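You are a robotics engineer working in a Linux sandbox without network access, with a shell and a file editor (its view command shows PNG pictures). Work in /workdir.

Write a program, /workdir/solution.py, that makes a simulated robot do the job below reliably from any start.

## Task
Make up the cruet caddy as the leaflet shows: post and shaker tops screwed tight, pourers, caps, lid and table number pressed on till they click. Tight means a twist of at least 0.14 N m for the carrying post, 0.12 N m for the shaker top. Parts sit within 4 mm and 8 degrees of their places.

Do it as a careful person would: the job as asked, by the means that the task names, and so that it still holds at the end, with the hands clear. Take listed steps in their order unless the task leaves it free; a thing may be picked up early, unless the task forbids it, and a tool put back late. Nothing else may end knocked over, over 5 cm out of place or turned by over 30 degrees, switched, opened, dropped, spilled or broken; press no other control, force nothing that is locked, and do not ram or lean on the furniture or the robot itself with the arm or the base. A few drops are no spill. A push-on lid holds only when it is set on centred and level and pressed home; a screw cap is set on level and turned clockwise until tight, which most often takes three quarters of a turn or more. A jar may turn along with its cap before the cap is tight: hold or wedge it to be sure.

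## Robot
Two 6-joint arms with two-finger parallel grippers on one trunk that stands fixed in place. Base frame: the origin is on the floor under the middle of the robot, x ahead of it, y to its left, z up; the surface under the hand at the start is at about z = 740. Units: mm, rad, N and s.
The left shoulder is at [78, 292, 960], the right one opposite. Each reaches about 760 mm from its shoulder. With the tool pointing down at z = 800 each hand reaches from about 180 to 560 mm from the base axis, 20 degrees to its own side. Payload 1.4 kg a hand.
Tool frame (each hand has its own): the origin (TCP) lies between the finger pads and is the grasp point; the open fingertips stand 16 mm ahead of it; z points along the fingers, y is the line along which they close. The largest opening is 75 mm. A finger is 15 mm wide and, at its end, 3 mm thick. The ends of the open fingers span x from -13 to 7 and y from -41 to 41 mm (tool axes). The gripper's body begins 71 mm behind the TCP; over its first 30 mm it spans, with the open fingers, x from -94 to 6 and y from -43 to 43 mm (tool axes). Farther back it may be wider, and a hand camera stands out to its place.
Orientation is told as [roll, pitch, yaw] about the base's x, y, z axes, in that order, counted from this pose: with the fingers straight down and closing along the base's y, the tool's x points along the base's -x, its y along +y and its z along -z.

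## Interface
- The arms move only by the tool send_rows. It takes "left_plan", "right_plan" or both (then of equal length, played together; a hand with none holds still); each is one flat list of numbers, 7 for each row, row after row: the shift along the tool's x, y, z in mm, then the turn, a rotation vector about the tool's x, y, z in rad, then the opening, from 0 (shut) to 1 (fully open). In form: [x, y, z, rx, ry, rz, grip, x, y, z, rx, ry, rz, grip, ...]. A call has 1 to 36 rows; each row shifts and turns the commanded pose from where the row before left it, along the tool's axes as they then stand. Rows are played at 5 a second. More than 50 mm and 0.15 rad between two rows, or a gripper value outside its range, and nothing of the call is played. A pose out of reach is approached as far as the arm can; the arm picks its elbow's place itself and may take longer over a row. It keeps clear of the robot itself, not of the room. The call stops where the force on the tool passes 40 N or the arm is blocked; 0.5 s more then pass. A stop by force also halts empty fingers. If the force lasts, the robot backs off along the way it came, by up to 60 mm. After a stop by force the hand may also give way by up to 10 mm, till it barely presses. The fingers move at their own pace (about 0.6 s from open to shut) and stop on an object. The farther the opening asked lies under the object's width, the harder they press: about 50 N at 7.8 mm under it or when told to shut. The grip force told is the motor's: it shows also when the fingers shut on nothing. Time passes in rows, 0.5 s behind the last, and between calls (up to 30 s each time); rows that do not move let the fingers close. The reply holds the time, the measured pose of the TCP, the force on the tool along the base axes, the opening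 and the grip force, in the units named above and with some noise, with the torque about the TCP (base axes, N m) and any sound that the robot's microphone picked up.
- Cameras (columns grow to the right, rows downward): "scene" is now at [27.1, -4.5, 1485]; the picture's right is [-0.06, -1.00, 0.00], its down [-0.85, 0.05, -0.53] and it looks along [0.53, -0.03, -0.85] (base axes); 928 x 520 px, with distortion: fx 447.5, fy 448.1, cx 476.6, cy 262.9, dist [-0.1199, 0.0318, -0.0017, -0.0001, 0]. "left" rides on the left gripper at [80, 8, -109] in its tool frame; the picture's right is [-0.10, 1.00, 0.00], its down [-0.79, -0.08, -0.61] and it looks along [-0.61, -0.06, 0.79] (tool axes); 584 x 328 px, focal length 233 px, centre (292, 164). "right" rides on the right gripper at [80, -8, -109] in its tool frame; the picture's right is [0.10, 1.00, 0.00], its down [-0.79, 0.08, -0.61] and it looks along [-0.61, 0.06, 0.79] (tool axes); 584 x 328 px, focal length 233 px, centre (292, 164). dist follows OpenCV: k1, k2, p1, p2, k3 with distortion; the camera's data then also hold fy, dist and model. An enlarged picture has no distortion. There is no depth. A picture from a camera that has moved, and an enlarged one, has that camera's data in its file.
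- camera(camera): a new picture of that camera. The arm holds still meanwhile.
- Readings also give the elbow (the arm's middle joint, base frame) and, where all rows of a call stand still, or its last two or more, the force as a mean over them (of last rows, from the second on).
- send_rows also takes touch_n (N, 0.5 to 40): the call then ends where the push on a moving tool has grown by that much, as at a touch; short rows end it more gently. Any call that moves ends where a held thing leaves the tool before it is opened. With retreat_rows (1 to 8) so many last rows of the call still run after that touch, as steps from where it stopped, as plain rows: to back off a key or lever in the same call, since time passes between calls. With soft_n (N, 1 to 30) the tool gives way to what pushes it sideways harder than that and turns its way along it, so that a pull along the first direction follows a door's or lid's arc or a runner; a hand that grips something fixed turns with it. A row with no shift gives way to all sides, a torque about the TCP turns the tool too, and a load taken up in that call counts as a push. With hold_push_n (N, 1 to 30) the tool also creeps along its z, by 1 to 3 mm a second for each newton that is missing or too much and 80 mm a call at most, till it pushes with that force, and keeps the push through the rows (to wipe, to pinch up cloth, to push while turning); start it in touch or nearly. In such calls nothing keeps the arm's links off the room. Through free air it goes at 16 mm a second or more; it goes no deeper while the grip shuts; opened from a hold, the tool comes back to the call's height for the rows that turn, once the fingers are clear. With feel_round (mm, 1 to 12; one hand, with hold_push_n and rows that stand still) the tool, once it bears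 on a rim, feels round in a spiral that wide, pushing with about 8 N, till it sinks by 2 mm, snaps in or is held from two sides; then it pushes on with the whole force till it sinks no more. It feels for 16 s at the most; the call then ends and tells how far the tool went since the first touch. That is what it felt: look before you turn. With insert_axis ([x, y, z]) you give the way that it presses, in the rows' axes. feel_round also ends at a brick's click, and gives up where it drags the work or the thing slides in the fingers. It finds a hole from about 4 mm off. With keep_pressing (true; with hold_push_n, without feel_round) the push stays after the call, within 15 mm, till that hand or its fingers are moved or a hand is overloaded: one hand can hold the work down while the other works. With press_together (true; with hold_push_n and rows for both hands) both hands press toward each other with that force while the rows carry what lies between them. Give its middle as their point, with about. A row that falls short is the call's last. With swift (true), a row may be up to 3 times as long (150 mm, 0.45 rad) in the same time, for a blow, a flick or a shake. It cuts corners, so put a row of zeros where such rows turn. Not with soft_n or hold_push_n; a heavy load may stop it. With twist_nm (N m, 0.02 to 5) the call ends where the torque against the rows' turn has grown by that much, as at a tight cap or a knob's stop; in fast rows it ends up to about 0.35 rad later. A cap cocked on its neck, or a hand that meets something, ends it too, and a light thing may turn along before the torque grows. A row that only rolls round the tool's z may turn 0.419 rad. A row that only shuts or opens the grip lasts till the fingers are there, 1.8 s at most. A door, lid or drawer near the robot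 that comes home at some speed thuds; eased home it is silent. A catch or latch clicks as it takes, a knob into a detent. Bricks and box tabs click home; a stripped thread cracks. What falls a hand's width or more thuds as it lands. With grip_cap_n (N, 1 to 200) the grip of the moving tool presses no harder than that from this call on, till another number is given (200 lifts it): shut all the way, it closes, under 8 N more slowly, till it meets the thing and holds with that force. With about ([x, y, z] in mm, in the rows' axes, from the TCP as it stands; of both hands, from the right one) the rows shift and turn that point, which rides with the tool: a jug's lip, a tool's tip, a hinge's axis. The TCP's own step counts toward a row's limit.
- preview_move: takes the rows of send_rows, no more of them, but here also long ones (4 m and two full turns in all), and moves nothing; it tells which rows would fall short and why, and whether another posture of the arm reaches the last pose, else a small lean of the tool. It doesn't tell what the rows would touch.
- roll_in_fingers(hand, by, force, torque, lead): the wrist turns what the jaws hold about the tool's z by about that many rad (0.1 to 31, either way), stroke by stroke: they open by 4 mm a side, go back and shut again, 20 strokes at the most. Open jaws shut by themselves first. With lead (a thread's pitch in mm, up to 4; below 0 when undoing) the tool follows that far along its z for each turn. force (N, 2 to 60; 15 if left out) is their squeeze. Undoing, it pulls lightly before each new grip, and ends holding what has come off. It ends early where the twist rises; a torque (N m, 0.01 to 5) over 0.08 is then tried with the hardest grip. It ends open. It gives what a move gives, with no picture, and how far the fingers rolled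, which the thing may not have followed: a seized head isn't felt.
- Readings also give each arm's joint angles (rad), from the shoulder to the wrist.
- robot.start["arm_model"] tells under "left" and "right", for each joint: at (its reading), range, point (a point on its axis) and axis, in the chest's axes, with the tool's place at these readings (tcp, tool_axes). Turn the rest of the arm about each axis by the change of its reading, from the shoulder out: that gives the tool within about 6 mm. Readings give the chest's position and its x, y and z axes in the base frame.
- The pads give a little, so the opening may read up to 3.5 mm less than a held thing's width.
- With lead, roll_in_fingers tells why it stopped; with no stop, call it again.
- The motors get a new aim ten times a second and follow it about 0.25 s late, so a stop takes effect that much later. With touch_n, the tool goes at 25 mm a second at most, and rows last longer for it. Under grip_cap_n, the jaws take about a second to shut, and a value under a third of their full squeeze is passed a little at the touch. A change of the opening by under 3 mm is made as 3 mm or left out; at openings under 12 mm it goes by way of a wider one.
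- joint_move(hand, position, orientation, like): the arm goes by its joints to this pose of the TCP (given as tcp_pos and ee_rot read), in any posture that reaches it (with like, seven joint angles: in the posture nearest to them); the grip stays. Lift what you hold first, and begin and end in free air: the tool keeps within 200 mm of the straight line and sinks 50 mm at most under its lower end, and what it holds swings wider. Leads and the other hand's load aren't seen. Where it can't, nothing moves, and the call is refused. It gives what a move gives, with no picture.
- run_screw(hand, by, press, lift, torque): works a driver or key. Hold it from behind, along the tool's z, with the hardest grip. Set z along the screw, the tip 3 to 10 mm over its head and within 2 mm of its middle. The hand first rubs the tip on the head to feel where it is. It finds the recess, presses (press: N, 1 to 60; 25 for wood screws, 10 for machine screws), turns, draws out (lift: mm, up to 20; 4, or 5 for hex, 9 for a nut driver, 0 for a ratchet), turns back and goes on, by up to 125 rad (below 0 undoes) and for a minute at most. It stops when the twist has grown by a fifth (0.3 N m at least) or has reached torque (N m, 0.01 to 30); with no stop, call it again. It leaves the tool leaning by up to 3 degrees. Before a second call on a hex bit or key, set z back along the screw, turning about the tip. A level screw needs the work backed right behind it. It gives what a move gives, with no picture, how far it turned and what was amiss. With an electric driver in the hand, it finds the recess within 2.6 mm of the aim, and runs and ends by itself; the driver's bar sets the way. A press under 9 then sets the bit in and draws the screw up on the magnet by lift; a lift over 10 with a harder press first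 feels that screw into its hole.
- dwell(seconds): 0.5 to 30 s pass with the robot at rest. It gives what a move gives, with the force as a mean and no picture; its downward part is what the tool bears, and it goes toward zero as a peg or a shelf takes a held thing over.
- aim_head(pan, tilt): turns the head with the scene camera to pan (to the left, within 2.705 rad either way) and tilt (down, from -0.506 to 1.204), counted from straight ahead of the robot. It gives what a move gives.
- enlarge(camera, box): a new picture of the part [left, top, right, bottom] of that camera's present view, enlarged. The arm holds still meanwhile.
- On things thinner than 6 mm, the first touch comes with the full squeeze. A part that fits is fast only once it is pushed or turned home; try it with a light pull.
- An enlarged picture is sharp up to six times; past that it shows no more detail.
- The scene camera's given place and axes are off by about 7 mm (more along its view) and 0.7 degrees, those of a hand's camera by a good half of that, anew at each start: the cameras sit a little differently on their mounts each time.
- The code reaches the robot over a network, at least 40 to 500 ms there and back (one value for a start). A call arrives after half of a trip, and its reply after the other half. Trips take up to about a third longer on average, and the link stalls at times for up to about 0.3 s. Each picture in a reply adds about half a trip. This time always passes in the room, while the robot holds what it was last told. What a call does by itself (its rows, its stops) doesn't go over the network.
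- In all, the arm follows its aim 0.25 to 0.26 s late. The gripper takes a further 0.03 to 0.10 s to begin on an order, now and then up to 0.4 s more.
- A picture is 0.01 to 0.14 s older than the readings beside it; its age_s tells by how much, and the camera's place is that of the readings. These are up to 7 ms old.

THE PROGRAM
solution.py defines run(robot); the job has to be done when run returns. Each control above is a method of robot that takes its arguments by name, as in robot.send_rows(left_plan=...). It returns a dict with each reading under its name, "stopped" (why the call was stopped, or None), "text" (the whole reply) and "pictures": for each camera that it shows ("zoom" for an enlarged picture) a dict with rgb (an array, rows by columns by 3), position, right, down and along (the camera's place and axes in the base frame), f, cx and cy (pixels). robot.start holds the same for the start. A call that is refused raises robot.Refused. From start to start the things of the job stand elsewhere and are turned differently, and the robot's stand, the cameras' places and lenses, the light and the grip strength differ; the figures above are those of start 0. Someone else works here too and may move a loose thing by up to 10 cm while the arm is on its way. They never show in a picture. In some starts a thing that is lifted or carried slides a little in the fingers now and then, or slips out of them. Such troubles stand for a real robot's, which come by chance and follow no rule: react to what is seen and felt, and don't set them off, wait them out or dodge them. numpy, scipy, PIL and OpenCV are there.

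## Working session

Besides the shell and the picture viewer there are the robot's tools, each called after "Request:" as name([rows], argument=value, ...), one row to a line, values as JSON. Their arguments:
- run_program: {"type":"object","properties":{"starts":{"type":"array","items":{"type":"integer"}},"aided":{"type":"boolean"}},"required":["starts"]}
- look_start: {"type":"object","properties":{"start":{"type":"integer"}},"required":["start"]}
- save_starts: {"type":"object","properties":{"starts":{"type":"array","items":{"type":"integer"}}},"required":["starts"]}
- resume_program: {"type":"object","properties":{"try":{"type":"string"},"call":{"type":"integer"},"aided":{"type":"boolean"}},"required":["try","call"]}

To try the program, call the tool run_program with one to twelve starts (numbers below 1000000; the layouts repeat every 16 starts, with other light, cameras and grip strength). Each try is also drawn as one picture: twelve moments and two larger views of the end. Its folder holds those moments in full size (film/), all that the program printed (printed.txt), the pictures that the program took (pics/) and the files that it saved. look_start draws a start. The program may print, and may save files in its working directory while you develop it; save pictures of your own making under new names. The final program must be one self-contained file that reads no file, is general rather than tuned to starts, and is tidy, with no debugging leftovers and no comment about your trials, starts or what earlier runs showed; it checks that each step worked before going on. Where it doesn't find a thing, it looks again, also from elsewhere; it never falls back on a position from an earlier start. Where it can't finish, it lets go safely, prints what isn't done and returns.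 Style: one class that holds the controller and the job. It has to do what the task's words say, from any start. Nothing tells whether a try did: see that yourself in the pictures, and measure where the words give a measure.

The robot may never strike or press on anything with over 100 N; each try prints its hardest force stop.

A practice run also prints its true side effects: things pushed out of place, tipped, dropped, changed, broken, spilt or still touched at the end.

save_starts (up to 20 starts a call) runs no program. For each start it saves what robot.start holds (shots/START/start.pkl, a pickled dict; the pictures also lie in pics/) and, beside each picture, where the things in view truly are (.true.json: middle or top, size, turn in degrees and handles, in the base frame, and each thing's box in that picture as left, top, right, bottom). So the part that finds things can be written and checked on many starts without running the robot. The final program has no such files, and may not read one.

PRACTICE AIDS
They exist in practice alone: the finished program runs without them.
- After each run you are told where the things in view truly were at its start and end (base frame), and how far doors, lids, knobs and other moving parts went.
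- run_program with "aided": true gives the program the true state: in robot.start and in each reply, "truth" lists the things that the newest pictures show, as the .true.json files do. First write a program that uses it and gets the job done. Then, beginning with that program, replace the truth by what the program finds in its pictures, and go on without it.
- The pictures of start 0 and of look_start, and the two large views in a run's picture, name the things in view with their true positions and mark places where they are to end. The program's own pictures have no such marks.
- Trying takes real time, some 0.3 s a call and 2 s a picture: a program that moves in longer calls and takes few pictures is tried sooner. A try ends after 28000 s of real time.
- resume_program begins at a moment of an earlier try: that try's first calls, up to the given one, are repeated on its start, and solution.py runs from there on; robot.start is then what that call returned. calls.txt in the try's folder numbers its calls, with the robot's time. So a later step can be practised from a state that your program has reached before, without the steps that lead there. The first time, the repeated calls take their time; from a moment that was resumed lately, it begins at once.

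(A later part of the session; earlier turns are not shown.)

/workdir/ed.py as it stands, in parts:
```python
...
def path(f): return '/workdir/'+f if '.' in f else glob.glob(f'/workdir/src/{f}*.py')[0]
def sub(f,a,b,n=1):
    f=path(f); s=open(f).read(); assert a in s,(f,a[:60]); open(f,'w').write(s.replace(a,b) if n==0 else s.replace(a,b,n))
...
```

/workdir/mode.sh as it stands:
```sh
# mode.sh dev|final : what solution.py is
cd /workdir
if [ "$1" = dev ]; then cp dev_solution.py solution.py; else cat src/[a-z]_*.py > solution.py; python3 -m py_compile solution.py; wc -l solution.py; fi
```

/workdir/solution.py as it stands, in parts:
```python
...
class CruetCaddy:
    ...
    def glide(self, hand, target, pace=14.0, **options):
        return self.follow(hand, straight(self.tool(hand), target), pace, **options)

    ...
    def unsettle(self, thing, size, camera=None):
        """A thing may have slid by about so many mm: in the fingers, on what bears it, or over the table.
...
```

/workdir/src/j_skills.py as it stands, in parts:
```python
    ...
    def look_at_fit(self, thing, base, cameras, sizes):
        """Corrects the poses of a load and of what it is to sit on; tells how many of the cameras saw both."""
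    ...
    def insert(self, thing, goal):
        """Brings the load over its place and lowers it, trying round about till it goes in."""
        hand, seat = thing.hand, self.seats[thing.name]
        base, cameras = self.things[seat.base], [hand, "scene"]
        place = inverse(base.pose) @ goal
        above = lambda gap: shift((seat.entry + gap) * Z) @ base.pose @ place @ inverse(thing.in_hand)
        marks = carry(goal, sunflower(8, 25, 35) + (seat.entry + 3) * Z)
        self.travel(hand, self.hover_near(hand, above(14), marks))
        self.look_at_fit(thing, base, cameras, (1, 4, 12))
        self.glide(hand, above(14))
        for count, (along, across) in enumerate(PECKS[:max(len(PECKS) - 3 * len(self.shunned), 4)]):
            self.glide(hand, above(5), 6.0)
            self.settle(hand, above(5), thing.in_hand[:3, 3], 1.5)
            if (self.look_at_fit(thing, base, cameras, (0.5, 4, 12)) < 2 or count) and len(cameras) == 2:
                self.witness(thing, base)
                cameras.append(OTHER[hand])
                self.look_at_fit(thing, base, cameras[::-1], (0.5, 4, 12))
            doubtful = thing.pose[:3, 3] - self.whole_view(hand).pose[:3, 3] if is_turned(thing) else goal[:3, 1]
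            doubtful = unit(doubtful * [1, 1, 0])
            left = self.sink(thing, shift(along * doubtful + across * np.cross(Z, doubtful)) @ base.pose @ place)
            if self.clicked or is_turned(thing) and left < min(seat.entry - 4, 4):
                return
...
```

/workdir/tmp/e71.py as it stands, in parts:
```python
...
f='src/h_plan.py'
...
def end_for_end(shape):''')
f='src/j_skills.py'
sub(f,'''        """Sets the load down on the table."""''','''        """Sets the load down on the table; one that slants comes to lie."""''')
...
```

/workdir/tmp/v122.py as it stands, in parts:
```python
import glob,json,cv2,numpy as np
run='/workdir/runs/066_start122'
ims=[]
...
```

View /workdir/tmp/b.png

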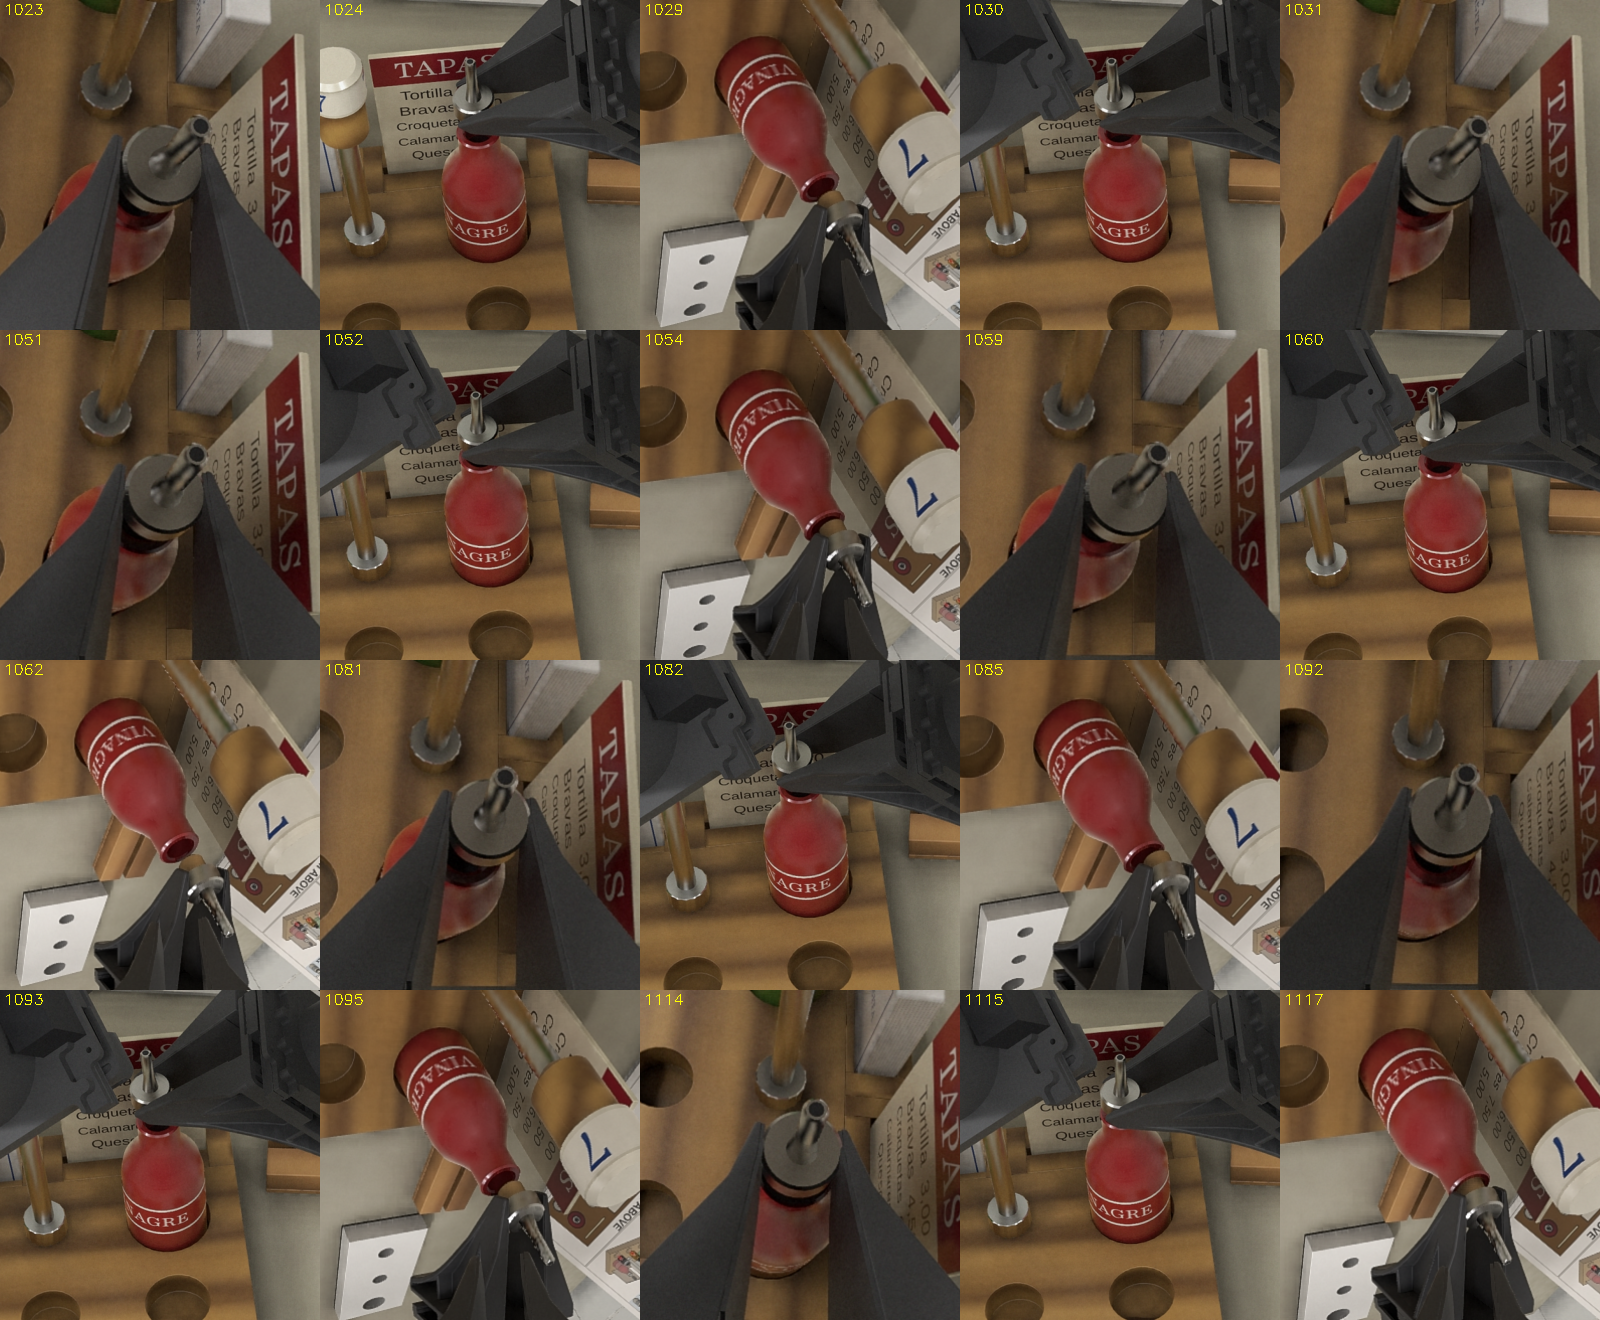

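```bash
cd /workdir; cat src/f_belief.py src/i_look.py
```

```text
KINDS = {name: name.split()[0] for name in (
    "block", "oil", "vinegar", "pot", "pepper", "lid", "menu", "holder", "leaflet", "stand", "post", "salt", "napkins",
    "number", "pourer 1", "pourer 2", "top 1", "top 2", "cap 1", "cap 2")}
LOCAL_STRAY = spread(1.0, 0.25)
BLOCK_SLIDE = spread([1, 1, 0], [0, 0, 0.4])


class Setback(Exception):
    """A step did not work; the text says how."""


class CruetCaddy:
    """The controller and the job.

    One Kalman filter holds the errors of the scene camera, of both arms with their cameras, and of
    every thing's pose. Each outline that is found in a picture corrects all of them together.
    """

    def __init__(self, robot):
        self.robot, self.things, self.handled = robot, {}, set()
        self.hand, self.task, self.span, self.floor = "left", "post", (0.0, 0.0), TABLE
        self.target, self.shunned, self.swaying = None, [], False
        self.seats = {name: Record(base=base, place=np.array(place, float), entry=entry, turned=0.0, fast=False,
                                   done=False, misses=0) for name, (base, place, entry) in SEATS.items()}
        self.random = np.random.default_rng(0)
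        sizes = {"scene": 6, **dict.fromkeys(KINDS, 6)}
        for hand in SIDES:
            sizes.update({hand: len(STRAY_SIZES), hand + " local": 6, hand + " mount": 6})
        ends = np.cumsum(list(sizes.values()))
        self.slots = {name: slice(end - size, end) for (name, size), end in zip(sizes.items(), ends)}
        self.doubt = np.zeros((ends[-1], ends[-1]))
        self.scene_error, self.corrected = np.zeros(6), np.zeros(ends[-1])
        self.loosen("scene", spread(6, 0.6))
        self.cameras = {camera: plain_view(camera, picture) for camera, picture in robot.start["pictures"].items()}
        self.arms = {}
        for hand, side in SIDES.items():
            reading = read_tool(robot.start, hand)
            self.arms[hand] = Record(side=side, reading=reading, aim=reading, held=None, opening=FULLY_OPEN,
                                     width=robot.start[hand + "_width"],
                                     given_mount=inverse(reading) @ self.cameras[hand].given)
            self.unlearn(hand)

    # ---- The filter ---------------------------------------------------------------------------

    def own(self, name):
        """Picks one body's errors out of all."""
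        return np.eye(len(self.doubt))[self.slots[name]]

    def loosen(self, name, noise):
        self.doubt[self.slots[name], self.slots[name]] += noise

    def redefine(self, name, slopes, noise):
        """A body's errors are from now on these slopes of all errors, and some noise of their own."""
        self.doubt[self.slots[name]] = slopes @ self.doubt
        self.doubt[:, self.slots[name]] = self.doubt @ slopes.T
        self.loosen(name, noise)

    def unlearn(self, hand):
        """Drops what is known of an arm's errors."""
        arm = self.arms[hand]
        arm.stray, arm.local, arm.mount = np.zeros(len(STRAY_SIZES)), np.zeros(6), arm.given_mount
        noises = np.diag(STRAY_SIZES ** 2), LOCAL_STRAY, spread([2.7, 2.7, 8], 0.35, arm.mount)
        for name, noise in zip((hand, hand + " local", hand + " mount"), noises):
            self.redefine(name, 0 * self.own(name), noise)

    def stray(self, hand, readings):
        arm = self.arms[hand]
        return stray_slopes(arm.side, readings) @ arm.stray + arm.local

    def tool(self, hand):
        """Where the tool truly is."""
        return nudged(self.arms[hand].reading, self.stray(hand, self.arms[hand].reading))

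    def reading_for(self, hand, tools, rounds=3):
        readings = tools
        for _ in range(rounds):
            readings = nudged(tools, -self.stray(hand, readings))
        return readings

    def tool_slopes(self, hand):
        arm = self.arms[hand]
        return stray_slopes(arm.side, arm.reading) @ self.own(hand) + self.own(hand + " local")

    def thing_slopes(self, thing):
        if thing.hand is None:
            return self.own(thing.name)
        tool = self.tool(thing.hand)
        slopes = lever(tool, thing.pose) @ self.tool_slopes(thing.hand)
        return slopes + in_axes(tool) @ self.own(thing.name) if thing.name in KINDS else slopes

    def thing_pose(self, thing):
        thing = self.things.get(thing.name, thing)
        return thing.pose if thing.hand is None else self.tool(thing.hand) @ thing.in_hand

    def view_pose(self, view):
        if view.camera == "scene":
            return view.given @ nudged(np.eye(4), self.scene_error)
        return self.tool(view.camera) @ self.arms[view.camera].mount

    def view_slopes(self, view):
        if view.camera == "scene":
            return in_axes(view.given) @ self.own("scene")
        tool = self.tool(view.camera)
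        return (lever(tool, view.pose) @ self.tool_slopes(view.camera)
                + in_axes(tool) @ self.own(view.camera + " mount"))

    def correct(self, change):
        self.corrected = self.corrected + change
        self.scene_error += change[self.slots["scene"]]
        for hand, arm in self.arms.items():
            arm.stray += change[self.slots[hand]]
            arm.local += change[self.slots[hand + " local"]]
            arm.mount = nudged(arm.mount, change[self.slots[hand + " mount"]])
        for name, thing in self.things.items():
            if thing.hand is None:
                thing.pose = nudged(thing.pose, change[self.slots[name]])
            else:
                thing.in_hand = nudged(thing.in_hand, change[self.slots[name]])
                thing.pose = self.thing_pose(thing)

    def stack_on(self, base):
        """A thing and all that rests on it."""
        return [base] + [thing for other in self.things.values() if other.base == base.name
                         for thing in self.stack_on(other)]

    def jostle(self, base, noise):
        """A thing may have moved by this noise, with all that rests on it."""
        slopes = sum(self.own(thing.name).T @ lever(base.pose, thing.pose) for thing in self.stack_on(base))
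        self.doubt += slopes @ noise @ slopes.T

    def put(self, name, pose, noise, base=None):
        """Notes a thing at rest, as sure as the noise and the named thing that it rests on."""
        kind = KINDS[name]
        thing = self.things.setdefault(name, Record(name=name, kind=kind, shape=SHAPES[kind], lead=np.inf, riders=[]))
        thing.pose, thing.rest, thing.hand, thing.base = pose, pose, None, base
        slopes = lever(self.things[base].pose, pose) @ self.own(base) if base else 0 * self.own(name)
        self.redefine(name, slopes, noise)
        return thing

    def fingers(self, hand):
        return Record(name=hand + " fingers", kind="fingers", shape=hand_shape(self.arms[hand].width),
                      pose=self.tool(hand), hand=hand, in_hand=np.eye(4))

    # ---- Looking ------------------------------------------------------------------------------

    def note_reading(self, hand, reading):
        arm = self.arms[hand]
        kept = np.exp(-max(way_length(arm.reading, reading) - 0.5, 0) / 300)
        strain = np.ptp(overstretch(arm.side, np.array([arm.reading, reading])))
        arm.reading, arm.local = reading, arm.local * kept
        if kept < 1:
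            noise = (1 - kept ** 2 + strain ** 2) * LOCAL_STRAY
            self.redefine(hand + " local", kept * self.own(hand + " local"), noise)
        if arm.held:
            arm.held.pose = self.thing_pose(arm.held)

    def call(self, control, **arguments):
        """Calls the robot and notes its readings."""
        reply = getattr(self.robot, control)(**arguments)
        for hand, arm in self.arms.items():
            if hand + "_tcp_pos" in reply:
                self.note_reading(hand, read_tool(reply, hand))
                arm.width = reply[hand + "_width"]
        if KINDS[self.task] in PRESSES and "snap" in str(reply.get("heard")):
            self.seats[self.task].fast = True
        self.swaying = control == "send_rows"
        return reply

    @property
    def clicked(self):
        return self.seats[self.task].fast

    def whole_view(self, camera):
        """What a camera would take in now."""
        return changed(self.cameras[camera], pose=self.view_pose(self.cameras[camera]))

    def picture(self, camera, points=None, most=6.0):
        """A new view of a camera with the arms at rest, enlarged round the points if any are given."""
        if self.swaying:
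            self.call("dwell", seconds=0.5)
        if points is None:
            picture = self.call("camera", camera=camera)["pictures"][camera]
        else:
            box = box_round(self.whole_view(camera), points, most)
            picture = self.call("enlarge", camera=camera, box=box)["pictures"]["zoom"]
        view = plain_view(camera, picture)
        if camera in SIDES:
            self.note_reading(camera, view.given @ inverse(self.arms[camera].given_mount))
        view.pose = self.view_pose(view)
        return view

    def overview(self, zoom, height):
        """The scene camera's view of the whole table and so many mm over its far side, enlarged."""
        whole = self.whole_view("scene")
        corners = np.array([(x, y, z) for x, z in ((170, TABLE), (840, TABLE + height)) for y in (-720, 720)], float)
        points = np.concatenate([corners, corners * [1, 0, 1]])
        pixels, size = raw_pixels(whole, points), np.floor(whole.size / zoom)
        counts = np.ceil(1.06 * np.ptp(pixels, axis=0) / size).astype(int)
        lows = product(*[np.linspace(*ends) for ends in zip(pixels.min(0), pixels.max(0) - size, counts)])
        replies = [self.call("enlarge", camera="scene", box=np.floor([*low, *(low + size)]).tolist()) for low in lows]
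        return pieced([plain_view("scene", reply["pictures"]["zoom"]) for reply in replies], whole, points, zoom)

    def blockers(self, view):
        """All that may stand in the way of a view."""
        limbs = [Record(name=hand + " arm", balls=limb_balls(SIDES[hand], self.tool(hand)))
                 for hand in SIDES if hand != view.camera]
        return [*self.things.values(), *(self.fingers(hand) for hand in SIDES), *limbs]

    def sight(self, view, thing):
        """Fits a thing in a view, within what the filter allows; nothing is noted yet."""
        view.pose = self.view_pose(view)
        thing = changed(thing, pose=self.thing_pose(thing))
        slopes = self.thing_slopes(thing) - lever(view.pose, thing.pose) @ self.view_slopes(view)
        floor = shape_doubt(view, thing)
        view.levels = {factor: changed(level, pose=view.pose) for factor, level in view.levels.items()}
        thing = changed(thing, slopes=slopes, spread=slopes @ self.doubt @ slopes.T + floor, floor=floor)
        return find(view, thing, self.blockers(view))

    def accept(self, view, found):
        """Corrects the filter by a fit."""
        seen, applied = inverse(view.pose) @ found.pose, np.zeros(len(self.doubt))
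        cross = self.doubt @ found.slopes.T
        damping = np.linalg.inv(np.eye(6) + found.information @ (found.slopes @ cross + found.floor))
        for _ in range(3):
            miss = step_between(self.thing_pose(found), self.view_pose(view) @ seen) + found.slopes @ applied
            change = cross @ damping @ (found.pull + found.information @ miss)
            self.correct(change - applied)
            applied = change
        self.doubt -= cross @ damping @ found.information @ cross.T
        self.doubt = (self.doubt + self.doubt.T) / 2
        view.pose = self.view_pose(view)

    def observe(self, view, thing, least=0.5):
        """Corrects the filter by a thing if enough of its outline is found, and tells whether it is."""
        found = self.sight(view, thing)
        clear = bool(found and found.support > least and found.surprise < 30)
        if clear:
            self.accept(view, found)
        return clear

    # ---- Keeping track ------------------------------------------------------------------------

    def close_up(self, camera, things, margin=8.0):
        """An enlarged view of the things, as far as they are in the camera's field."""
        points = np.concatenate([carry(thing.pose, box_corners(thing.shape.rim.min(0) - margin,
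                                                               thing.shape.rim.max(0) + margin)) for thing in things])
        return self.picture(camera, points, 6.0 if camera == "scene" else 4.0)

    def shows(self, view, thing):
        """How many points of a thing's outline are in sight, and whether they are enough to go by."""
        view.pose = self.view_pose(view)
        count = len(contour(view, thing, self.blockers(view))[0])
        return count, count >= 20 and count > 0.3 * len(contour(view, thing)[0])

    def unsettle(self, thing, size, camera=None):
        """A thing may have slid by about so many mm: in the fingers, on what bears it, or over the table.

        A hand on which its place in a camera's view depends may be a little off as well.
        """
        for hand in ({camera} ^ {thing.hand}) & set(SIDES) if camera else ():
            self.loosen(hand + " local", min(size / 2, 2) ** 2 * LOCAL_STRAY)
        if thing.hand:
            to_origin = lever(shift(PINCH), thing.in_hand)
            rocking = 0.5 if may_rock(thing) else 0.1
            noise = spread(size * np.array([0.5, 0.05, 0.7]), size * np.array([rocking, 1.2, rocking]))
            self.loosen(thing.name, to_origin @ noise @ to_origin.T)
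        elif thing.base:
            self.jostle(thing, spread(0.5 * size, size))
        else:
            to_origin = lever(shift(carry(thing.pose, thing.shape.middle)), thing.pose)
            noise = spread([size, size, 0], [0, 0, size * min(60 / thing.shape.radius, 2.5)])
            self.jostle(thing, to_origin @ noise @ to_origin.T)

    def locate(self, view, thing, sizes=(0, 3, 12)):
        """Looks for a thing ever farther from its place; tells whether it is there, or None where it is hidden.

        Of a load, a clear glimpse between the fingers is enough.
        """
        (count, enough), doubt, best = self.shows(view, thing), self.doubt.copy(), Record(worth=0.5, size=None)
        for rank, size in enumerate(sizes if enough else sizes[:bool(thing.hand) and count >= 10]):
            self.unsettle(thing, size, view.camera)
            found = self.sight(view, thing)
            self.doubt = doubt.copy()
            if found and found.surprise < 30 and found.support > (0.57 if enough else 0.75):
                shown = min(1.1 * found.seen / count, 1)
                worth = 0.35 + (found.support - 0.35) * shown - 0.004 * found.surprise - 0.05 * rank
                best = changed(found, worth=worth, size=size) if worth > best.worth else best
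            if best.worth > 0.68:
                break
        if best.size is None:
            return False if enough else None
        self.unsettle(thing, best.size, view.camera)
        self.accept(view, best)
        if thing.lead < np.inf and not (thing.hand or thing.base):
            self.weigh_ends(view, thing)
        return True

    def is_unmoved(self, view, thing):
        found = self.sight(view, thing)
        return found is not None and found.support > 0.65 and found.surprise < 15

    def weigh_ends(self, view, thing):
        """Adds to the lead that a part's pose has over the one turned end for end, and keeps the better."""
        poses = thing.pose, thing.pose @ end_for_end(thing.shape)
        loose = spread([1.5, 1.5, 0.5], [0.1, 0.1, 5])
        same, other = (fit(view, changed(thing, pose=pose, spread=loose), self.blockers(view), pose, 8)
                       for pose in poses)
        thing.lead += (same.support - other.support) * np.sqrt(same.seen)
        if thing.lead < 0:
            thing.pose, thing.rest, thing.lead = poses[1], poses[1], -thing.lead
            self.unsettle(thing, 1.0)
            self.observe(view, thing)

    def see_landmarks(self, view, names=("block",)):
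        """Corrects the filter by those of the named things that are in sight; a moved block is followed."""
        for name in names:
            if name in self.things:
                self.locate(view, self.things[name], (0, 3))

    def viewpoints(self, hand, point, distances, margin):
        """Free tool poses that show a place from these distances, in many attitudes."""
        count, draw = 400, self.random.uniform
        facing = heading(point - arm_base(SIDES[hand])) + draw(-0.7, 0.7, count)
        tools = (shift(point) @ turn(Z, facing) @ leaning_tool(draw(-0.3, 1.0, count)) @ turn(Z, draw(-1, 1, count))
                 @ shift(np.outer(draw(*distances, count), -Z)) @ turn(Y, draw(0, 0.3, count)))
        tools = tools[self.unease(hand, tools) < 1.5]
        return tools[self.room(hand, tools) > margin] if len(tools) else tools

    def hand_view(self, hand, tool):
        """What a hand's camera would take in with the tool at a pose."""
        return changed(self.cameras[hand], pose=tool @ self.arms[hand].mount)

    def go_to_see(self, points, needs, distances):
        """Brings a hand's camera to where it shows what is needed most; tells which of the points it shows."""
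        best = Record(worth=0.0, seen=np.zeros(len(points), bool))
        for hand in SIDES:
            for tool in self.viewpoints(hand, np.average(points, 0, needs), distances, 35)[:25]:
                seen = in_sight(self.hand_view(hand, tool), points, self.things.values())
                if needs[seen].sum() > best.worth and not self.arms[hand].held:
                    best = Record(worth=needs[seen].sum(), hand=hand, tool=tool, seen=seen)
        if best.worth:
            self.park(OTHER[best.hand])
            self.travel(best.hand, best.tool)
        return best.seen

    def see_fingers(self, hand):
        """Learns from the open fingers where the hand's camera sits; tells whether they were seen clearly."""
        fingers = self.fingers(hand)
        view = self.picture(hand, carry(fingers.pose, box_corners((-25, -60, -25), (10, 60, 25))))
        return self.observe(view, fingers, 0.76)

    def look_round(self, hand):
        """Looks at the fingers, and at the block from the sides that tell most; counts the looks that are of use."""
        self.set_opening(hand, FULLY_OPEN)
        block, mounted, found = self.things["block"], self.see_fingers(hand), 0
        for _ in range(5):
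            tools = self.viewpoints(hand, carry(block.pose, BLOCK_TOP * Z), (120, 280), 48)
            if len(tools):
                slopes, slot = stray_slopes(SIDES[hand], tools), self.slots[hand]
                doubts = slopes @ self.doubt[slot, slot] @ np.swapaxes(slopes, 1, 2)
                gains = np.linalg.slogdet(doubts + LOCAL_STRAY)[1] - way_length(self.tool(hand), tools) / 200
                self.travel(hand, tools[gains.argmax()])
                mounted = mounted or self.see_fingers(hand)
                found += bool(self.locate(self.picture(hand), block, (0,)))
        self.park(hand)
        return found * mounted

    def calibrate(self, hand):
        """Learns how an arm strays and where its camera sits; begins anew if the block has not stayed put."""
        for needed in (4, 4, 3, 0):
            if "block" not in self.things:
                raise Setback("the block is not to be found")
            self.unlearn(hand)
            doubt, corrected = self.doubt.copy(), self.corrected
            found, block = self.look_round(hand), self.things["block"]
            if not needed or found >= needed and self.is_unmoved(self.close_up("scene", [block], 40), block):
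                return
            self.correct(corrected - self.corrected)
            self.doubt = doubt
            self.take_stock(["block"])
```

```bash
cd /workdir; cat > tmp/e72.py <<'E'
from ed import sub
sub('src/j_skills.py','''4)]):
            self.glide(hand, above(5), 6.0)
''','''4)]):
            if count in (4, 8):
                self.glide(hand, above(14), 6.0)
                self.unsettle(thing, 4, "scene")
                self.unsettle(base, 3)
                self.look_at_fit(thing, base, cameras[::-1], (1, 4, 12))
            self.glide(hand, above(5), 6.0)
''')
sub('src/j_skills.py','''"""Brings the load over its place and lowers it, trying round about till it goes in."""''','''"""Brings the load over its place and lowers it, trying round about, and looking afresh, till it goes in."""''')
E
cat ed.py; python3 -c "import sys; sys.path.insert(0,'/workdir'); exec(open('tmp/e72.py').read())"; bash mode.sh final; awk 'length>120' solution.py; cat tmp/mm.sh; rm -rf runs/066_*/pics; time bash tmp/mm.sh 1 2
```

```text
import glob
def path(f): return '/workdir/'+f if '.' in f else glob.glob(f'/workdir/src/{f}*.py')[0]
def sub(f,a,b,n=1):
    f=path(f); s=open(f).read(); assert a in s,(f,a[:60]); open(f,'w').write(s.replace(a,b) if n==0 else s.replace(a,b,n))
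def cut(f,a,b,new):
    p=path(f); s=open(p).read(); i=s.index(a); j=s.index(b,i) if b else len(s); open(p,'w').write(s[:i]+new+s[j:])
2801 solution.py
cd /workdir; sed -i "s#mock_start0'#mock_start0'#" tmp/m.py
run(){ for i in "$@"; do mkdir -p tmp/mk$i; sed "s#tmp/mock_start0#tmp/mk$i#g" tmp/m.py > tmp/mk$i/m.py; ./py tmp/mk$i/m.py $i 2>&1 | uniq | tail -3 | cut -c1-200 > tmp/mk$i/out; done; }
A=(); B=(); k=0; for i in "$@"; do if ((k%2)); then B+=($i); else A+=($i); fi; k=$((k+1)); done
run "${A[@]}" & run "${B[@]}"; wait
for i in "$@"; do cat tmp/mk$i/out | grep -v 'made up'; grep -h 'arc ' tmp/mk$i/log$i.txt | awk '{printf "%s %s/%s; ", $3,$4,$6}'; grep -c 'stop \[.*from' tmp/mk$i/log$i.txt; grep -h RECOVER tmp/mk$i/log$i.txt | grep -v None | cut -d' ' -f5- | uniq | head -3; done
1 1244 1276 87 []
right 200deg/10; right 160deg/48; right 150deg/40; 0
2 1282 1338 105 []
left 200deg/10; left 170deg/40; left 170deg/40; 0
real	1m45.401s
user	3m10.625s
sys	0m1.233s
```

```bash
cd /workdir; cp solution.py bak/final_4.py
```

```text
(no output)
```

Request:
run_program(starts=[125,126,127,128,129,130,131])

```text
start 125: the program ran to its end; ended at 2112 s after 1630 calls; force stops 0; side effects: none; picture: runs/067_start125/film.png
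truly, at the start (base frame, mm): cruet caddy block middle [457.0, 2.0, 761.0], turned -91.0 degrees; ceramic oil cruet middle [469.0, 219.0, 796.0], turned 48.0 degrees; ceramic vinegar cruet middle [436.0, 357.0, 796.0], turned -2.0 degrees; salt shaker middle [575.0, 189.0, 771.0], turned -126.0 degrees; pepper shaker middle [668.0, 274.0, 771.0], turned 9.0 degrees; toothpick pot middle [315.0, 425.0, 774.0], turned 174.0 degrees; napkin pack middle [641.0, 6.0, 782.0], turned -106.0 degrees; tapas menu middle [597.0, -193.0, 806.0], turned -77.0 degrees; carrying post middle [476.0, -403.0, 818.0], turned -82.0 degrees; table number middle [369.0, -315.0, 752.0], turned 142.0 degrees; steel pourer middle [355.0, -196.0, 751.0], turned -34.0 degrees; pourer cap middle [446.0, -192.0, 747.0], turned 126.0 degrees; steel pourer middle [645.0, -87.0, 751.0], turned -73.0 degrees; pourer cap middle [558.0, -277.0, 747.0], turned 165.0 degrees; shaker top middle [306.0, -47.0, 749.0], turned -66.0 degrees; shaker top middle [582.0, 76.0, 749.0], turned -169.0 degrees
truly, at the end (base frame, mm): cruet caddy block middle [444.0, -23.0, 761.0], turned -92.0 degrees; ceramic oil cruet middle [456.0, 53.0, 808.0], turned 32.0 degrees; ceramic vinegar cruet middle [448.0, -98.0, 808.0], turned 96.0 degrees; salt shaker middle [393.0, 55.0, 783.0], turned -137.0 degrees; pepper shaker middle [386.0, -95.0, 783.0], turned -46.0 degrees; toothpick pot middle [389.0, -20.0, 786.0], turned 17.0 degrees; napkin pack middle [505.0, 32.0, 794.0], turned 88.0 degrees; tapas menu middle [503.0, -81.0, 814.0], turned 87.0 degrees; carrying post middle [452.0, -23.0, 844.0], turned -21.0 degrees; table number middle [452.0, -23.0, 919.0], turned -180.0 degrees; steel pourer middle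 [456.0, 53.0, 878.0], turned -153.0 degrees; pourer cap middle [448.0, -98.0, 901.0], turned -71.0 degrees; steel pourer middle [448.0, -98.0, 878.0], turned -147.0 degrees; pourer cap middle [456.0, 53.0, 901.0], turned 158.0 degrees; shaker top middle [393.0, 55.0, 811.0], turned -86.0 degrees; shaker top middle [386.0, -95.0, 811.0], turned -176.0 degrees
The caddy is made up.

start 126: the program ran to its end; ended at 2681 s after 1701 calls; force stops 0; side effects: none; picture: runs/067_start126/film.png
truly, at the start (base frame, mm): cruet caddy block middle [533.0, 73.0, 761.0], turned 3.0 degrees; ceramic oil cruet middle [326.0, 470.0, 796.0], turned 156.0 degrees; ceramic vinegar cruet middle [476.0, 310.0, 796.0], turned 171.0 degrees; salt shaker middle [469.0, 406.0, 771.0], turned -10.0 degrees; pepper shaker middle [577.0, 401.0, 771.0], turned -2.0 degrees; toothpick pot middle [441.0, 204.0, 774.0], turned 145.0 degrees; napkin pack middle [620.0, -221.0, 782.0], turned 75.0 degrees; tapas menu middle [517.0, -192.0, 806.0], turned -120.0 degrees; carrying post middle [512.0, -401.0, 818.0], turned -85.0 degrees; table number middle [286.0, -210.0, 752.0], turned -48.0 degrees; steel pourer middle [359.0, -275.0, 751.0], turned 4.0 degrees; pourer cap middle [508.0, -64.0, 747.0], turned 58.0 degrees; steel pourer middle [433.0, -64.0, 751.0], turned 102.0 degrees; pourer cap middle [327.0, -74.0, 747.0], turned -145.0 degrees; shaker top middle [303.0, 101.0, 749.0], turned 68.0 degrees; shaker top middle [361.0, -23.0, 749.0], turned 124.0 degrees
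truly, at the end (base frame, mm): cruet caddy block middle [536.0, 77.0, 761.0], turned 4.0 degrees; ceramic oil cruet middle [459.0, 79.0, 808.0], turned 72.0 degrees; ceramic vinegar cruet middle [611.0, 89.0, 808.0], turned 103.0 degrees; salt shaker middle [463.0, 19.0, 783.0], turned -78.0 degrees; pepper shaker middle [613.0, 29.0, 783.0], turned -126.0 degrees; toothpick pot middle [540.0, 23.0, 786.0], turned -30.0 degrees; napkin pack middle [475.0, 134.0, 794.0], turned 5.0 degrees; tapas menu middle [591.0, 143.0, 814.0], turned -176.0 degrees; carrying post middle [535.0, 85.0, 844.0], turned -36.0 degrees; table number middle [535.0, 85.0, 919.0], turned -3.0 degrees; steel pourer middle [611.0, 89.0, 878.0], turned -127.0 degrees; pourer cap middle [611.0, 89.0, 901.0], turned -127.0 degrees; steel pourer middle [459.0, 79.0, 878.0], turned 84.0 degrees; pourer cap middle [459.0, 79.0, 902.0], turned 152.0 degrees; shaker top middle [463.0, 19.0, 811.0], turned -39.0 degrees; shaker top middle [613.0, 29.0, 811.0], turned -19.0 degrees
The caddy is made up.

start 127: the program ran to its end; ended at 2284 s after 1653 calls; force stops 0; side effects: none; picture: runs/067_start127/film.png
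truly, at the start (base frame, mm): cruet caddy block middle [493.0, 105.0, 761.0], turned -85.0 degrees; ceramic oil cruet middle [651.0, 467.0, 796.0], turned -77.0 degrees; ceramic vinegar cruet middle [607.0, 333.0, 796.0], turned -168.0 degrees; salt shaker middle [636.0, 107.0, 771.0], turned -111.0 degrees; pepper shaker middle [325.0, 280.0, 771.0], turned -3.0 degrees; toothpick pot middle [457.0, 495.0, 774.0], turned 93.0 degrees; napkin pack middle [406.0, -270.0, 782.0], turned 82.0 degrees; tapas menu middle [637.0, -16.0, 806.0], turned -95.0 degrees; carrying post middle [520.0, -327.0, 818.0], turned -96.0 degrees; table number middle [518.0, -90.0, 752.0], turned 9.0 degrees; steel pourer middle [223.0, -113.0, 751.0], turned -33.0 degrees; pourer cap middle [416.0, -113.0, 747.0], turned 63.0 degrees; steel pourer middle [419.0, -351.0, 751.0], turned 171.0 degrees; pourer cap middle [359.0, -4.0, 747.0], turned -54.0 degrees; shaker top middle [284.0, 459.0, 749.0], turned 38.0 degrees; shaker top middle [395.0, 344.0, 749.0], turned 156.0 degrees
truly, at the end (base frame, mm): cruet caddy block middle [493.0, 106.0, 761.0], turned -85.0 degrees; ceramic oil cruet middle [496.0, 182.0, 808.0], turned -120.0 degrees; ceramic vinegar cruet middle [507.0, 33.0, 808.0], turned 170.0 degrees; salt shaker middle [434.0, 177.0, 783.0], turned -80.0 degrees; pepper shaker middle [444.0, 28.0, 783.0], turned -143.0 degrees; toothpick pot middle [438.0, 101.0, 786.0], turned -107.0 degrees; napkin pack middle [548.0, 169.0, 794.0], turned 95.0 degrees; tapas menu middle [558.0, 54.0, 814.0], turned -85.0 degrees; carrying post middle [501.0, 106.0, 844.0], turned -45.0 degrees; table number middle [501.0, 106.0, 919.0], turned 28.0 degrees; steel pourer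 middle [496.0, 182.0, 878.0], turned -148.0 degrees; pourer cap middle [496.0, 182.0, 901.0], turned -130.0 degrees; steel pourer middle [507.0, 33.0, 878.0], turned -72.0 degrees; pourer cap middle [507.0, 33.0, 901.0], turned -133.0 degrees; shaker top middle [444.0, 28.0, 811.0], turned -139.0 degrees; shaker top middle [434.0, 177.0, 811.0], turned 117.0 degrees
top 1: the pepper does not sit in its place
The caddy is made up.

start 128: the program ran to its end; ended at 2466 s after 1541 calls; force stops 0; side effects: none; picture: runs/067_start128/film.png
truly, at the start (base frame, mm): cruet caddy block middle [440.0, 117.0, 761.0], turned -3.0 degrees; ceramic oil cruet middle [513.0, 350.0, 796.0], turned -136.0 degrees; ceramic vinegar cruet middle [651.0, 147.0, 796.0], turned 83.0 degrees; salt shaker middle [507.0, 520.0, 771.0], turned -100.0 degrees; pepper shaker middle [667.0, 269.0, 771.0], turned -124.0 degrees; toothpick pot middle [326.0, 256.0, 774.0], turned 72.0 degrees; napkin pack middle [679.0, 76.0, 782.0], turned -168.0 degrees; tapas menu middle [675.0, -120.0, 806.0], turned -116.0 degrees; carrying post middle [558.0, -383.0, 818.0], turned -91.0 degrees; table number middle [333.0, -435.0, 752.0], turned 167.0 degrees; steel pourer middle [480.0, -51.0, 751.0], turned -61.0 degrees; pourer cap middle [489.0, -239.0, 747.0], turned 79.0 degrees; steel pourer middle [662.0, -255.0, 751.0], turned 69.0 degrees; pourer cap middle [344.0, -281.0, 747.0], turned 25.0 degrees; shaker top middle [517.0, 242.0, 749.0], turned -98.0 degrees; shaker top middle [339.0, 440.0, 749.0], turned 41.0 degrees
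truly, at the end (base frame, mm): cruet caddy block middle [441.0, 119.0, 761.0], turned -2.0 degrees; ceramic oil cruet middle [367.0, 131.0, 808.0], turned -168.0 degrees; ceramic vinegar cruet middle [517.0, 125.0, 808.0], turned 32.0 degrees; salt shaker middle [363.0, 69.0, 783.0], turned -108.0 degrees; pepper shaker middle [513.0, 62.0, 783.0], turned 117.0 degrees; toothpick pot middle [440.0, 66.0, 786.0], turned 71.0 degrees; napkin pack middle [387.0, 182.0, 794.0], turned 178.0 degrees; tapas menu middle [502.0, 173.0, 814.0], turned 178.0 degrees; carrying post middle [441.0, 127.0, 844.0], turned -31.0 degrees; table number middle [441.0, 127.0, 919.0], turned -91.0 degrees; steel pourer middle [517.0, 125.0, 878.0], turned -128.0 degrees; pourer cap middle [367.0, 131.0, 902.0], turned -116.0 degrees; steel pourer middle [367.0, 131.0, 878.0], turned -107.0 degrees; pourer cap middle [517.0, 125.0, 901.0], turned -127.0 degrees; shaker top middle [363.0, 69.0, 811.0], turned 171.0 degrees; shaker top middle [513.0, 62.0, 811.0], turned 138.0 degrees
The caddy is made up.

start 129: the program ran to its end; ended at 2236 s after 1609 calls; force stops 0; side effects: none; picture: runs/067_start129/film.png
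truly, at the start (base frame, mm): cruet caddy block middle [465.0, -90.0, 761.0], turned -90.0 degrees; ceramic oil cruet middle [321.0, 214.0, 796.0], turned 82.0 degrees; ceramic vinegar cruet middle [612.0, 109.0, 796.0], turned 114.0 degrees; salt shaker middle [590.0, 366.0, 771.0], turned -164.0 degrees; pepper shaker middle [610.0, -124.0, 771.0], turned 136.0 degrees; toothpick pot middle [441.0, 285.0, 774.0], turned 79.0 degrees; napkin pack middle [402.0, -445.0, 782.0], turned 172.0 degrees; tapas menu middle [646.0, -272.0, 806.0], turned -91.0 degrees; carrying post middle [501.0, -520.0, 818.0], turned -90.0 degrees; table number middle [250.0, -516.0, 752.0], turned -31.0 degrees; steel pourer middle [488.0, -372.0, 751.0], turned 89.0 degrees; pourer cap middle [658.0, -378.0, 747.0], turned -135.0 degrees; steel pourer middle [329.0, -163.0, 751.0], turned 149.0 degrees; pourer cap middle [487.0, -289.0, 747.0], turned -96.0 degrees; shaker top middle [291.0, 48.0, 749.0], turned -55.0 degrees; shaker top middle [562.0, 247.0, 749.0], turned -179.0 degrees
truly, at the end (base frame, mm): cruet caddy block middle [464.0, -92.0, 761.0], turned -90.0 degrees; ceramic oil cruet middle [473.0, -18.0, 808.0], turned -84.0 degrees; ceramic vinegar cruet middle [472.0, -168.0, 808.0], turned 116.0 degrees; salt shaker middle [410.0, -16.0, 783.0], turned -83.0 degrees; pepper shaker middle [409.0, -166.0, 783.0], turned 21.0 degrees; toothpick pot middle [411.0, -93.0, 786.0], turned 59.0 degrees; napkin pack middle [526.0, -36.0, 794.0], turned -90.0 degrees; tapas menu middle [524.0, -150.0, 814.0], turned -90.0 degrees; carrying post middle [472.0, -92.0, 844.0], turned -30.0 degrees; table number middle [472.0, -92.0, 919.0], turned 77.0 degrees; steel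 pourer middle [472.0, -168.0, 878.0], turned -76.0 degrees; pourer cap middle [472.0, -168.0, 901.0], turned -89.0 degrees; steel pourer middle [473.0, -18.0, 878.0], turned -148.0 degrees; pourer cap middle [473.0, -18.0, 901.0], turned -146.0 degrees; shaker top middle [409.0, -166.0, 811.0], turned -43.0 degrees; shaker top middle [410.0, -16.0, 811.0], turned -70.0 degrees
The caddy is made up.

start 130: the program ran to its end; ended at 2206 s after 1605 calls; force stops 0; side effects: none; picture: runs/067_start130/film.png
truly, at the start (base frame, mm): cruet caddy block middle [485.0, 182.0, 761.0], turned -114.0 degrees; ceramic oil cruet middle [729.0, 405.0, 796.0], turned -94.0 degrees; ceramic vinegar cruet middle [578.0, 400.0, 796.0], turned 150.0 degrees; salt shaker middle [691.0, 111.0, 771.0], turned 3.0 degrees; pepper shaker middle [502.0, 409.0, 771.0], turned -22.0 degrees; toothpick pot middle [373.0, 484.0, 774.0], turned 133.0 degrees; napkin pack middle [326.0, -41.0, 782.0], turned 35.0 degrees; tapas menu middle [605.0, -128.0, 806.0], turned -95.0 degrees; carrying post middle [595.0, -378.0, 818.0], turned -111.0 degrees; table number middle [329.0, -133.0, 752.0], turned 101.0 degrees; steel pourer middle [470.0, -128.0, 751.0], turned -69.0 degrees; pourer cap middle [388.0, -187.0, 747.0], turned -101.0 degrees; steel pourer middle [470.0, -333.0, 751.0], turned 89.0 degrees; pourer cap middle [711.0, -118.0, 747.0], turned 12.0 degrees; shaker top middle [675.0, 202.0, 749.0], turned -6.0 degrees; shaker top middle [315.0, 296.0, 749.0], turned -152.0 degrees
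truly, at the end (base frame, mm): cruet caddy block middle [439.0, 191.0, 761.0], turned -116.0 degrees; ceramic oil cruet middle [479.0, 254.0, 808.0], turned -150.0 degrees; ceramic vinegar cruet middle [414.0, 121.0, 808.0], turned 121.0 degrees; salt shaker middle [423.0, 284.0, 783.0], turned -46.0 degrees; pepper shaker middle [359.0, 147.0, 783.0], turned 84.0 degrees; toothpick pot middle [392.0, 214.0, 786.0], turned -126.0 degrees; napkin pack middle [519.0, 216.0, 794.0], turned 64.0 degrees; tapas menu middle [470.0, 113.0, 814.0], turned -115.0 degrees; carrying post middle [446.0, 188.0, 844.0], turned -60.0 degrees; table number middle [446.0, 188.0, 919.0], turned 147.0 degrees; steel pourer middle [414.0, 121.0, 878.0], turned -124.0 degrees; pourer cap middle [414.0, 121.0, 901.0], turned -110.0 degrees; steel pourer middle [479.0, 254.0, 878.0], turned -167.0 degrees; pourer cap middle [479.0, 254.0, 901.0], turned 165.0 degrees; shaker top middle [423.0, 284.0, 811.0], turned -5.0 degrees; shaker top middle [359.0, 147.0, 811.0], turned -30.0 degrees
The caddy is made up.

start 131: the program ran to its end; ended at 2269 s after 1590 calls; force stops 0; side effects: none; picture: runs/067_start131/film.png
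truly, at the start (base frame, mm): cruet caddy block middle [465.0, 210.0, 761.0], turned -90.0 degrees; ceramic oil cruet middle [287.0, 424.0, 796.0], turned -164.0 degrees; ceramic vinegar cruet middle [600.0, 523.0, 796.0], turned 75.0 degrees; salt shaker middle [410.0, 507.0, 771.0], turned -47.0 degrees; pepper shaker middle [290.0, 222.0, 771.0], turned 30.0 degrees; toothpick pot middle [618.0, 270.0, 774.0], turned -23.0 degrees; napkin pack middle [639.0, 55.0, 782.0], turned -94.0 degrees; tapas menu middle [552.0, 6.0, 806.0], turned -109.0 degrees; carrying post middle [427.0, -198.0, 818.0], turned -72.0 degrees; table number middle [520.0, -328.0, 752.0], turned 4.0 degrees; steel pourer middle [318.0, 122.0, 751.0], turned 118.0 degrees; pourer cap middle [474.0, -11.0, 747.0], turned 164.0 degrees; steel pourer middle [651.0, -93.0, 751.0], turned -157.0 degrees; pourer cap middle [590.0, -122.0, 747.0], turned 81.0 degrees; shaker top middle [679.0, 488.0, 749.0], turned 90.0 degrees; shaker top middle [423.0, 392.0, 749.0], turned 119.0 degrees
truly, at the end (base frame, mm): cruet caddy block middle [466.0, 210.0, 761.0], turned -90.0 degrees; ceramic oil cruet middle [475.0, 284.0, 808.0], turned 78.0 degrees; ceramic vinegar cruet middle [474.0, 136.0, 808.0], turned 89.0 degrees; salt shaker middle [412.0, 286.0, 783.0], turned 74.0 degrees; pepper shaker middle [412.0, 137.0, 783.0], turned -75.0 degrees; toothpick pot middle [413.0, 211.0, 786.0], turned 22.0 degrees; napkin pack middle [528.0, 268.0, 794.0], turned -90.0 degrees; tapas menu middle [527.0, 152.0, 814.0], turned -90.0 degrees; carrying post middle [474.0, 210.0, 844.0], turned -29.0 degrees; table number middle [474.0, 210.0, 919.0], turned 66.0 degrees; steel pourer middle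 [474.0, 136.0, 878.0], turned -132.0 degrees; pourer cap middle [475.0, 284.0, 901.0], turned 112.0 degrees; steel pourer middle [475.0, 284.0, 878.0], turned -174.0 degrees; pourer cap middle [474.0, 136.0, 901.0], turned -148.0 degrees; shaker top middle [412.0, 137.0, 811.0], turned 67.0 degrees; shaker top middle [412.0, 286.0, 811.0], turned 13.0 degrees
number: the number is not where it was
The caddy is made up.
```

```bash
cd /workdir; cat > tmp/lids.py <<'E'
import glob,json,cv2,numpy as np,sys
ims=[]
for run in sorted(glob.glob('/workdir/runs/'+sys.argv[1]+'_*')):
    fs=sorted(glob.glob(run+'/pics/*zoom.png'),key=lambda f:int(f.split('/')[-1].split('_')[0]))
    im=cv2.imread(fs[-1]); s=420/im.shape[0]; im=cv2.resize(im,None,fx=s,fy=s,interpolation=cv2.INTER_AREA)
    w=im.shape[1]; im=im[:,max(w//2-200,0):w//2+200]; im=np.pad(im,((0,0),(0,400-im.shape[1]),(0,0)))
    cv2.putText(im,run[-8:],(3,16),0,.6,(0,255,255)); ims.append(im)
ims+=[ims[0]*0]*(-len(ims)%4)
cv2.imwrite('/workdir/tmp/b.png',np.vstack([np.hstack(ims[i:i+4]) for i in range(0,len(ims),4)]))
E
python3 tmp/lids.py 067
python3 - <<'E'
import cv2,numpy as np
ims=[]
for s in (114,119,120,123,124):
    im=cv2.imread(f'/workdir/runs/066_start{s}/film/'+sorted(__import__('os').listdir(f'/workdir/runs/066_start{s}/film'))[-1]); print(im.shape)
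    h,w=im.shape[:2]; c=cv2.resize(im[int(.27*h):int(.7*h),int(.32*w):int(.68*w)],(560,376),interpolation=cv2.INTER_CUBIC); cv2.putText(c,str(s),(3,16),0,.6,(0,255,255)); ims.append(c)
ims.append(ims[0]*0)
cv2.imwrite('/workdir/tmp/c.png',np.vstack([np.hstack(ims[:3]),np.hstack(ims[3:])]))
E
```

```text
(400, 640, 3)
(400, 640, 3)
(400, 640, 3)
(400, 640, 3)
(400, 640, 3)
```

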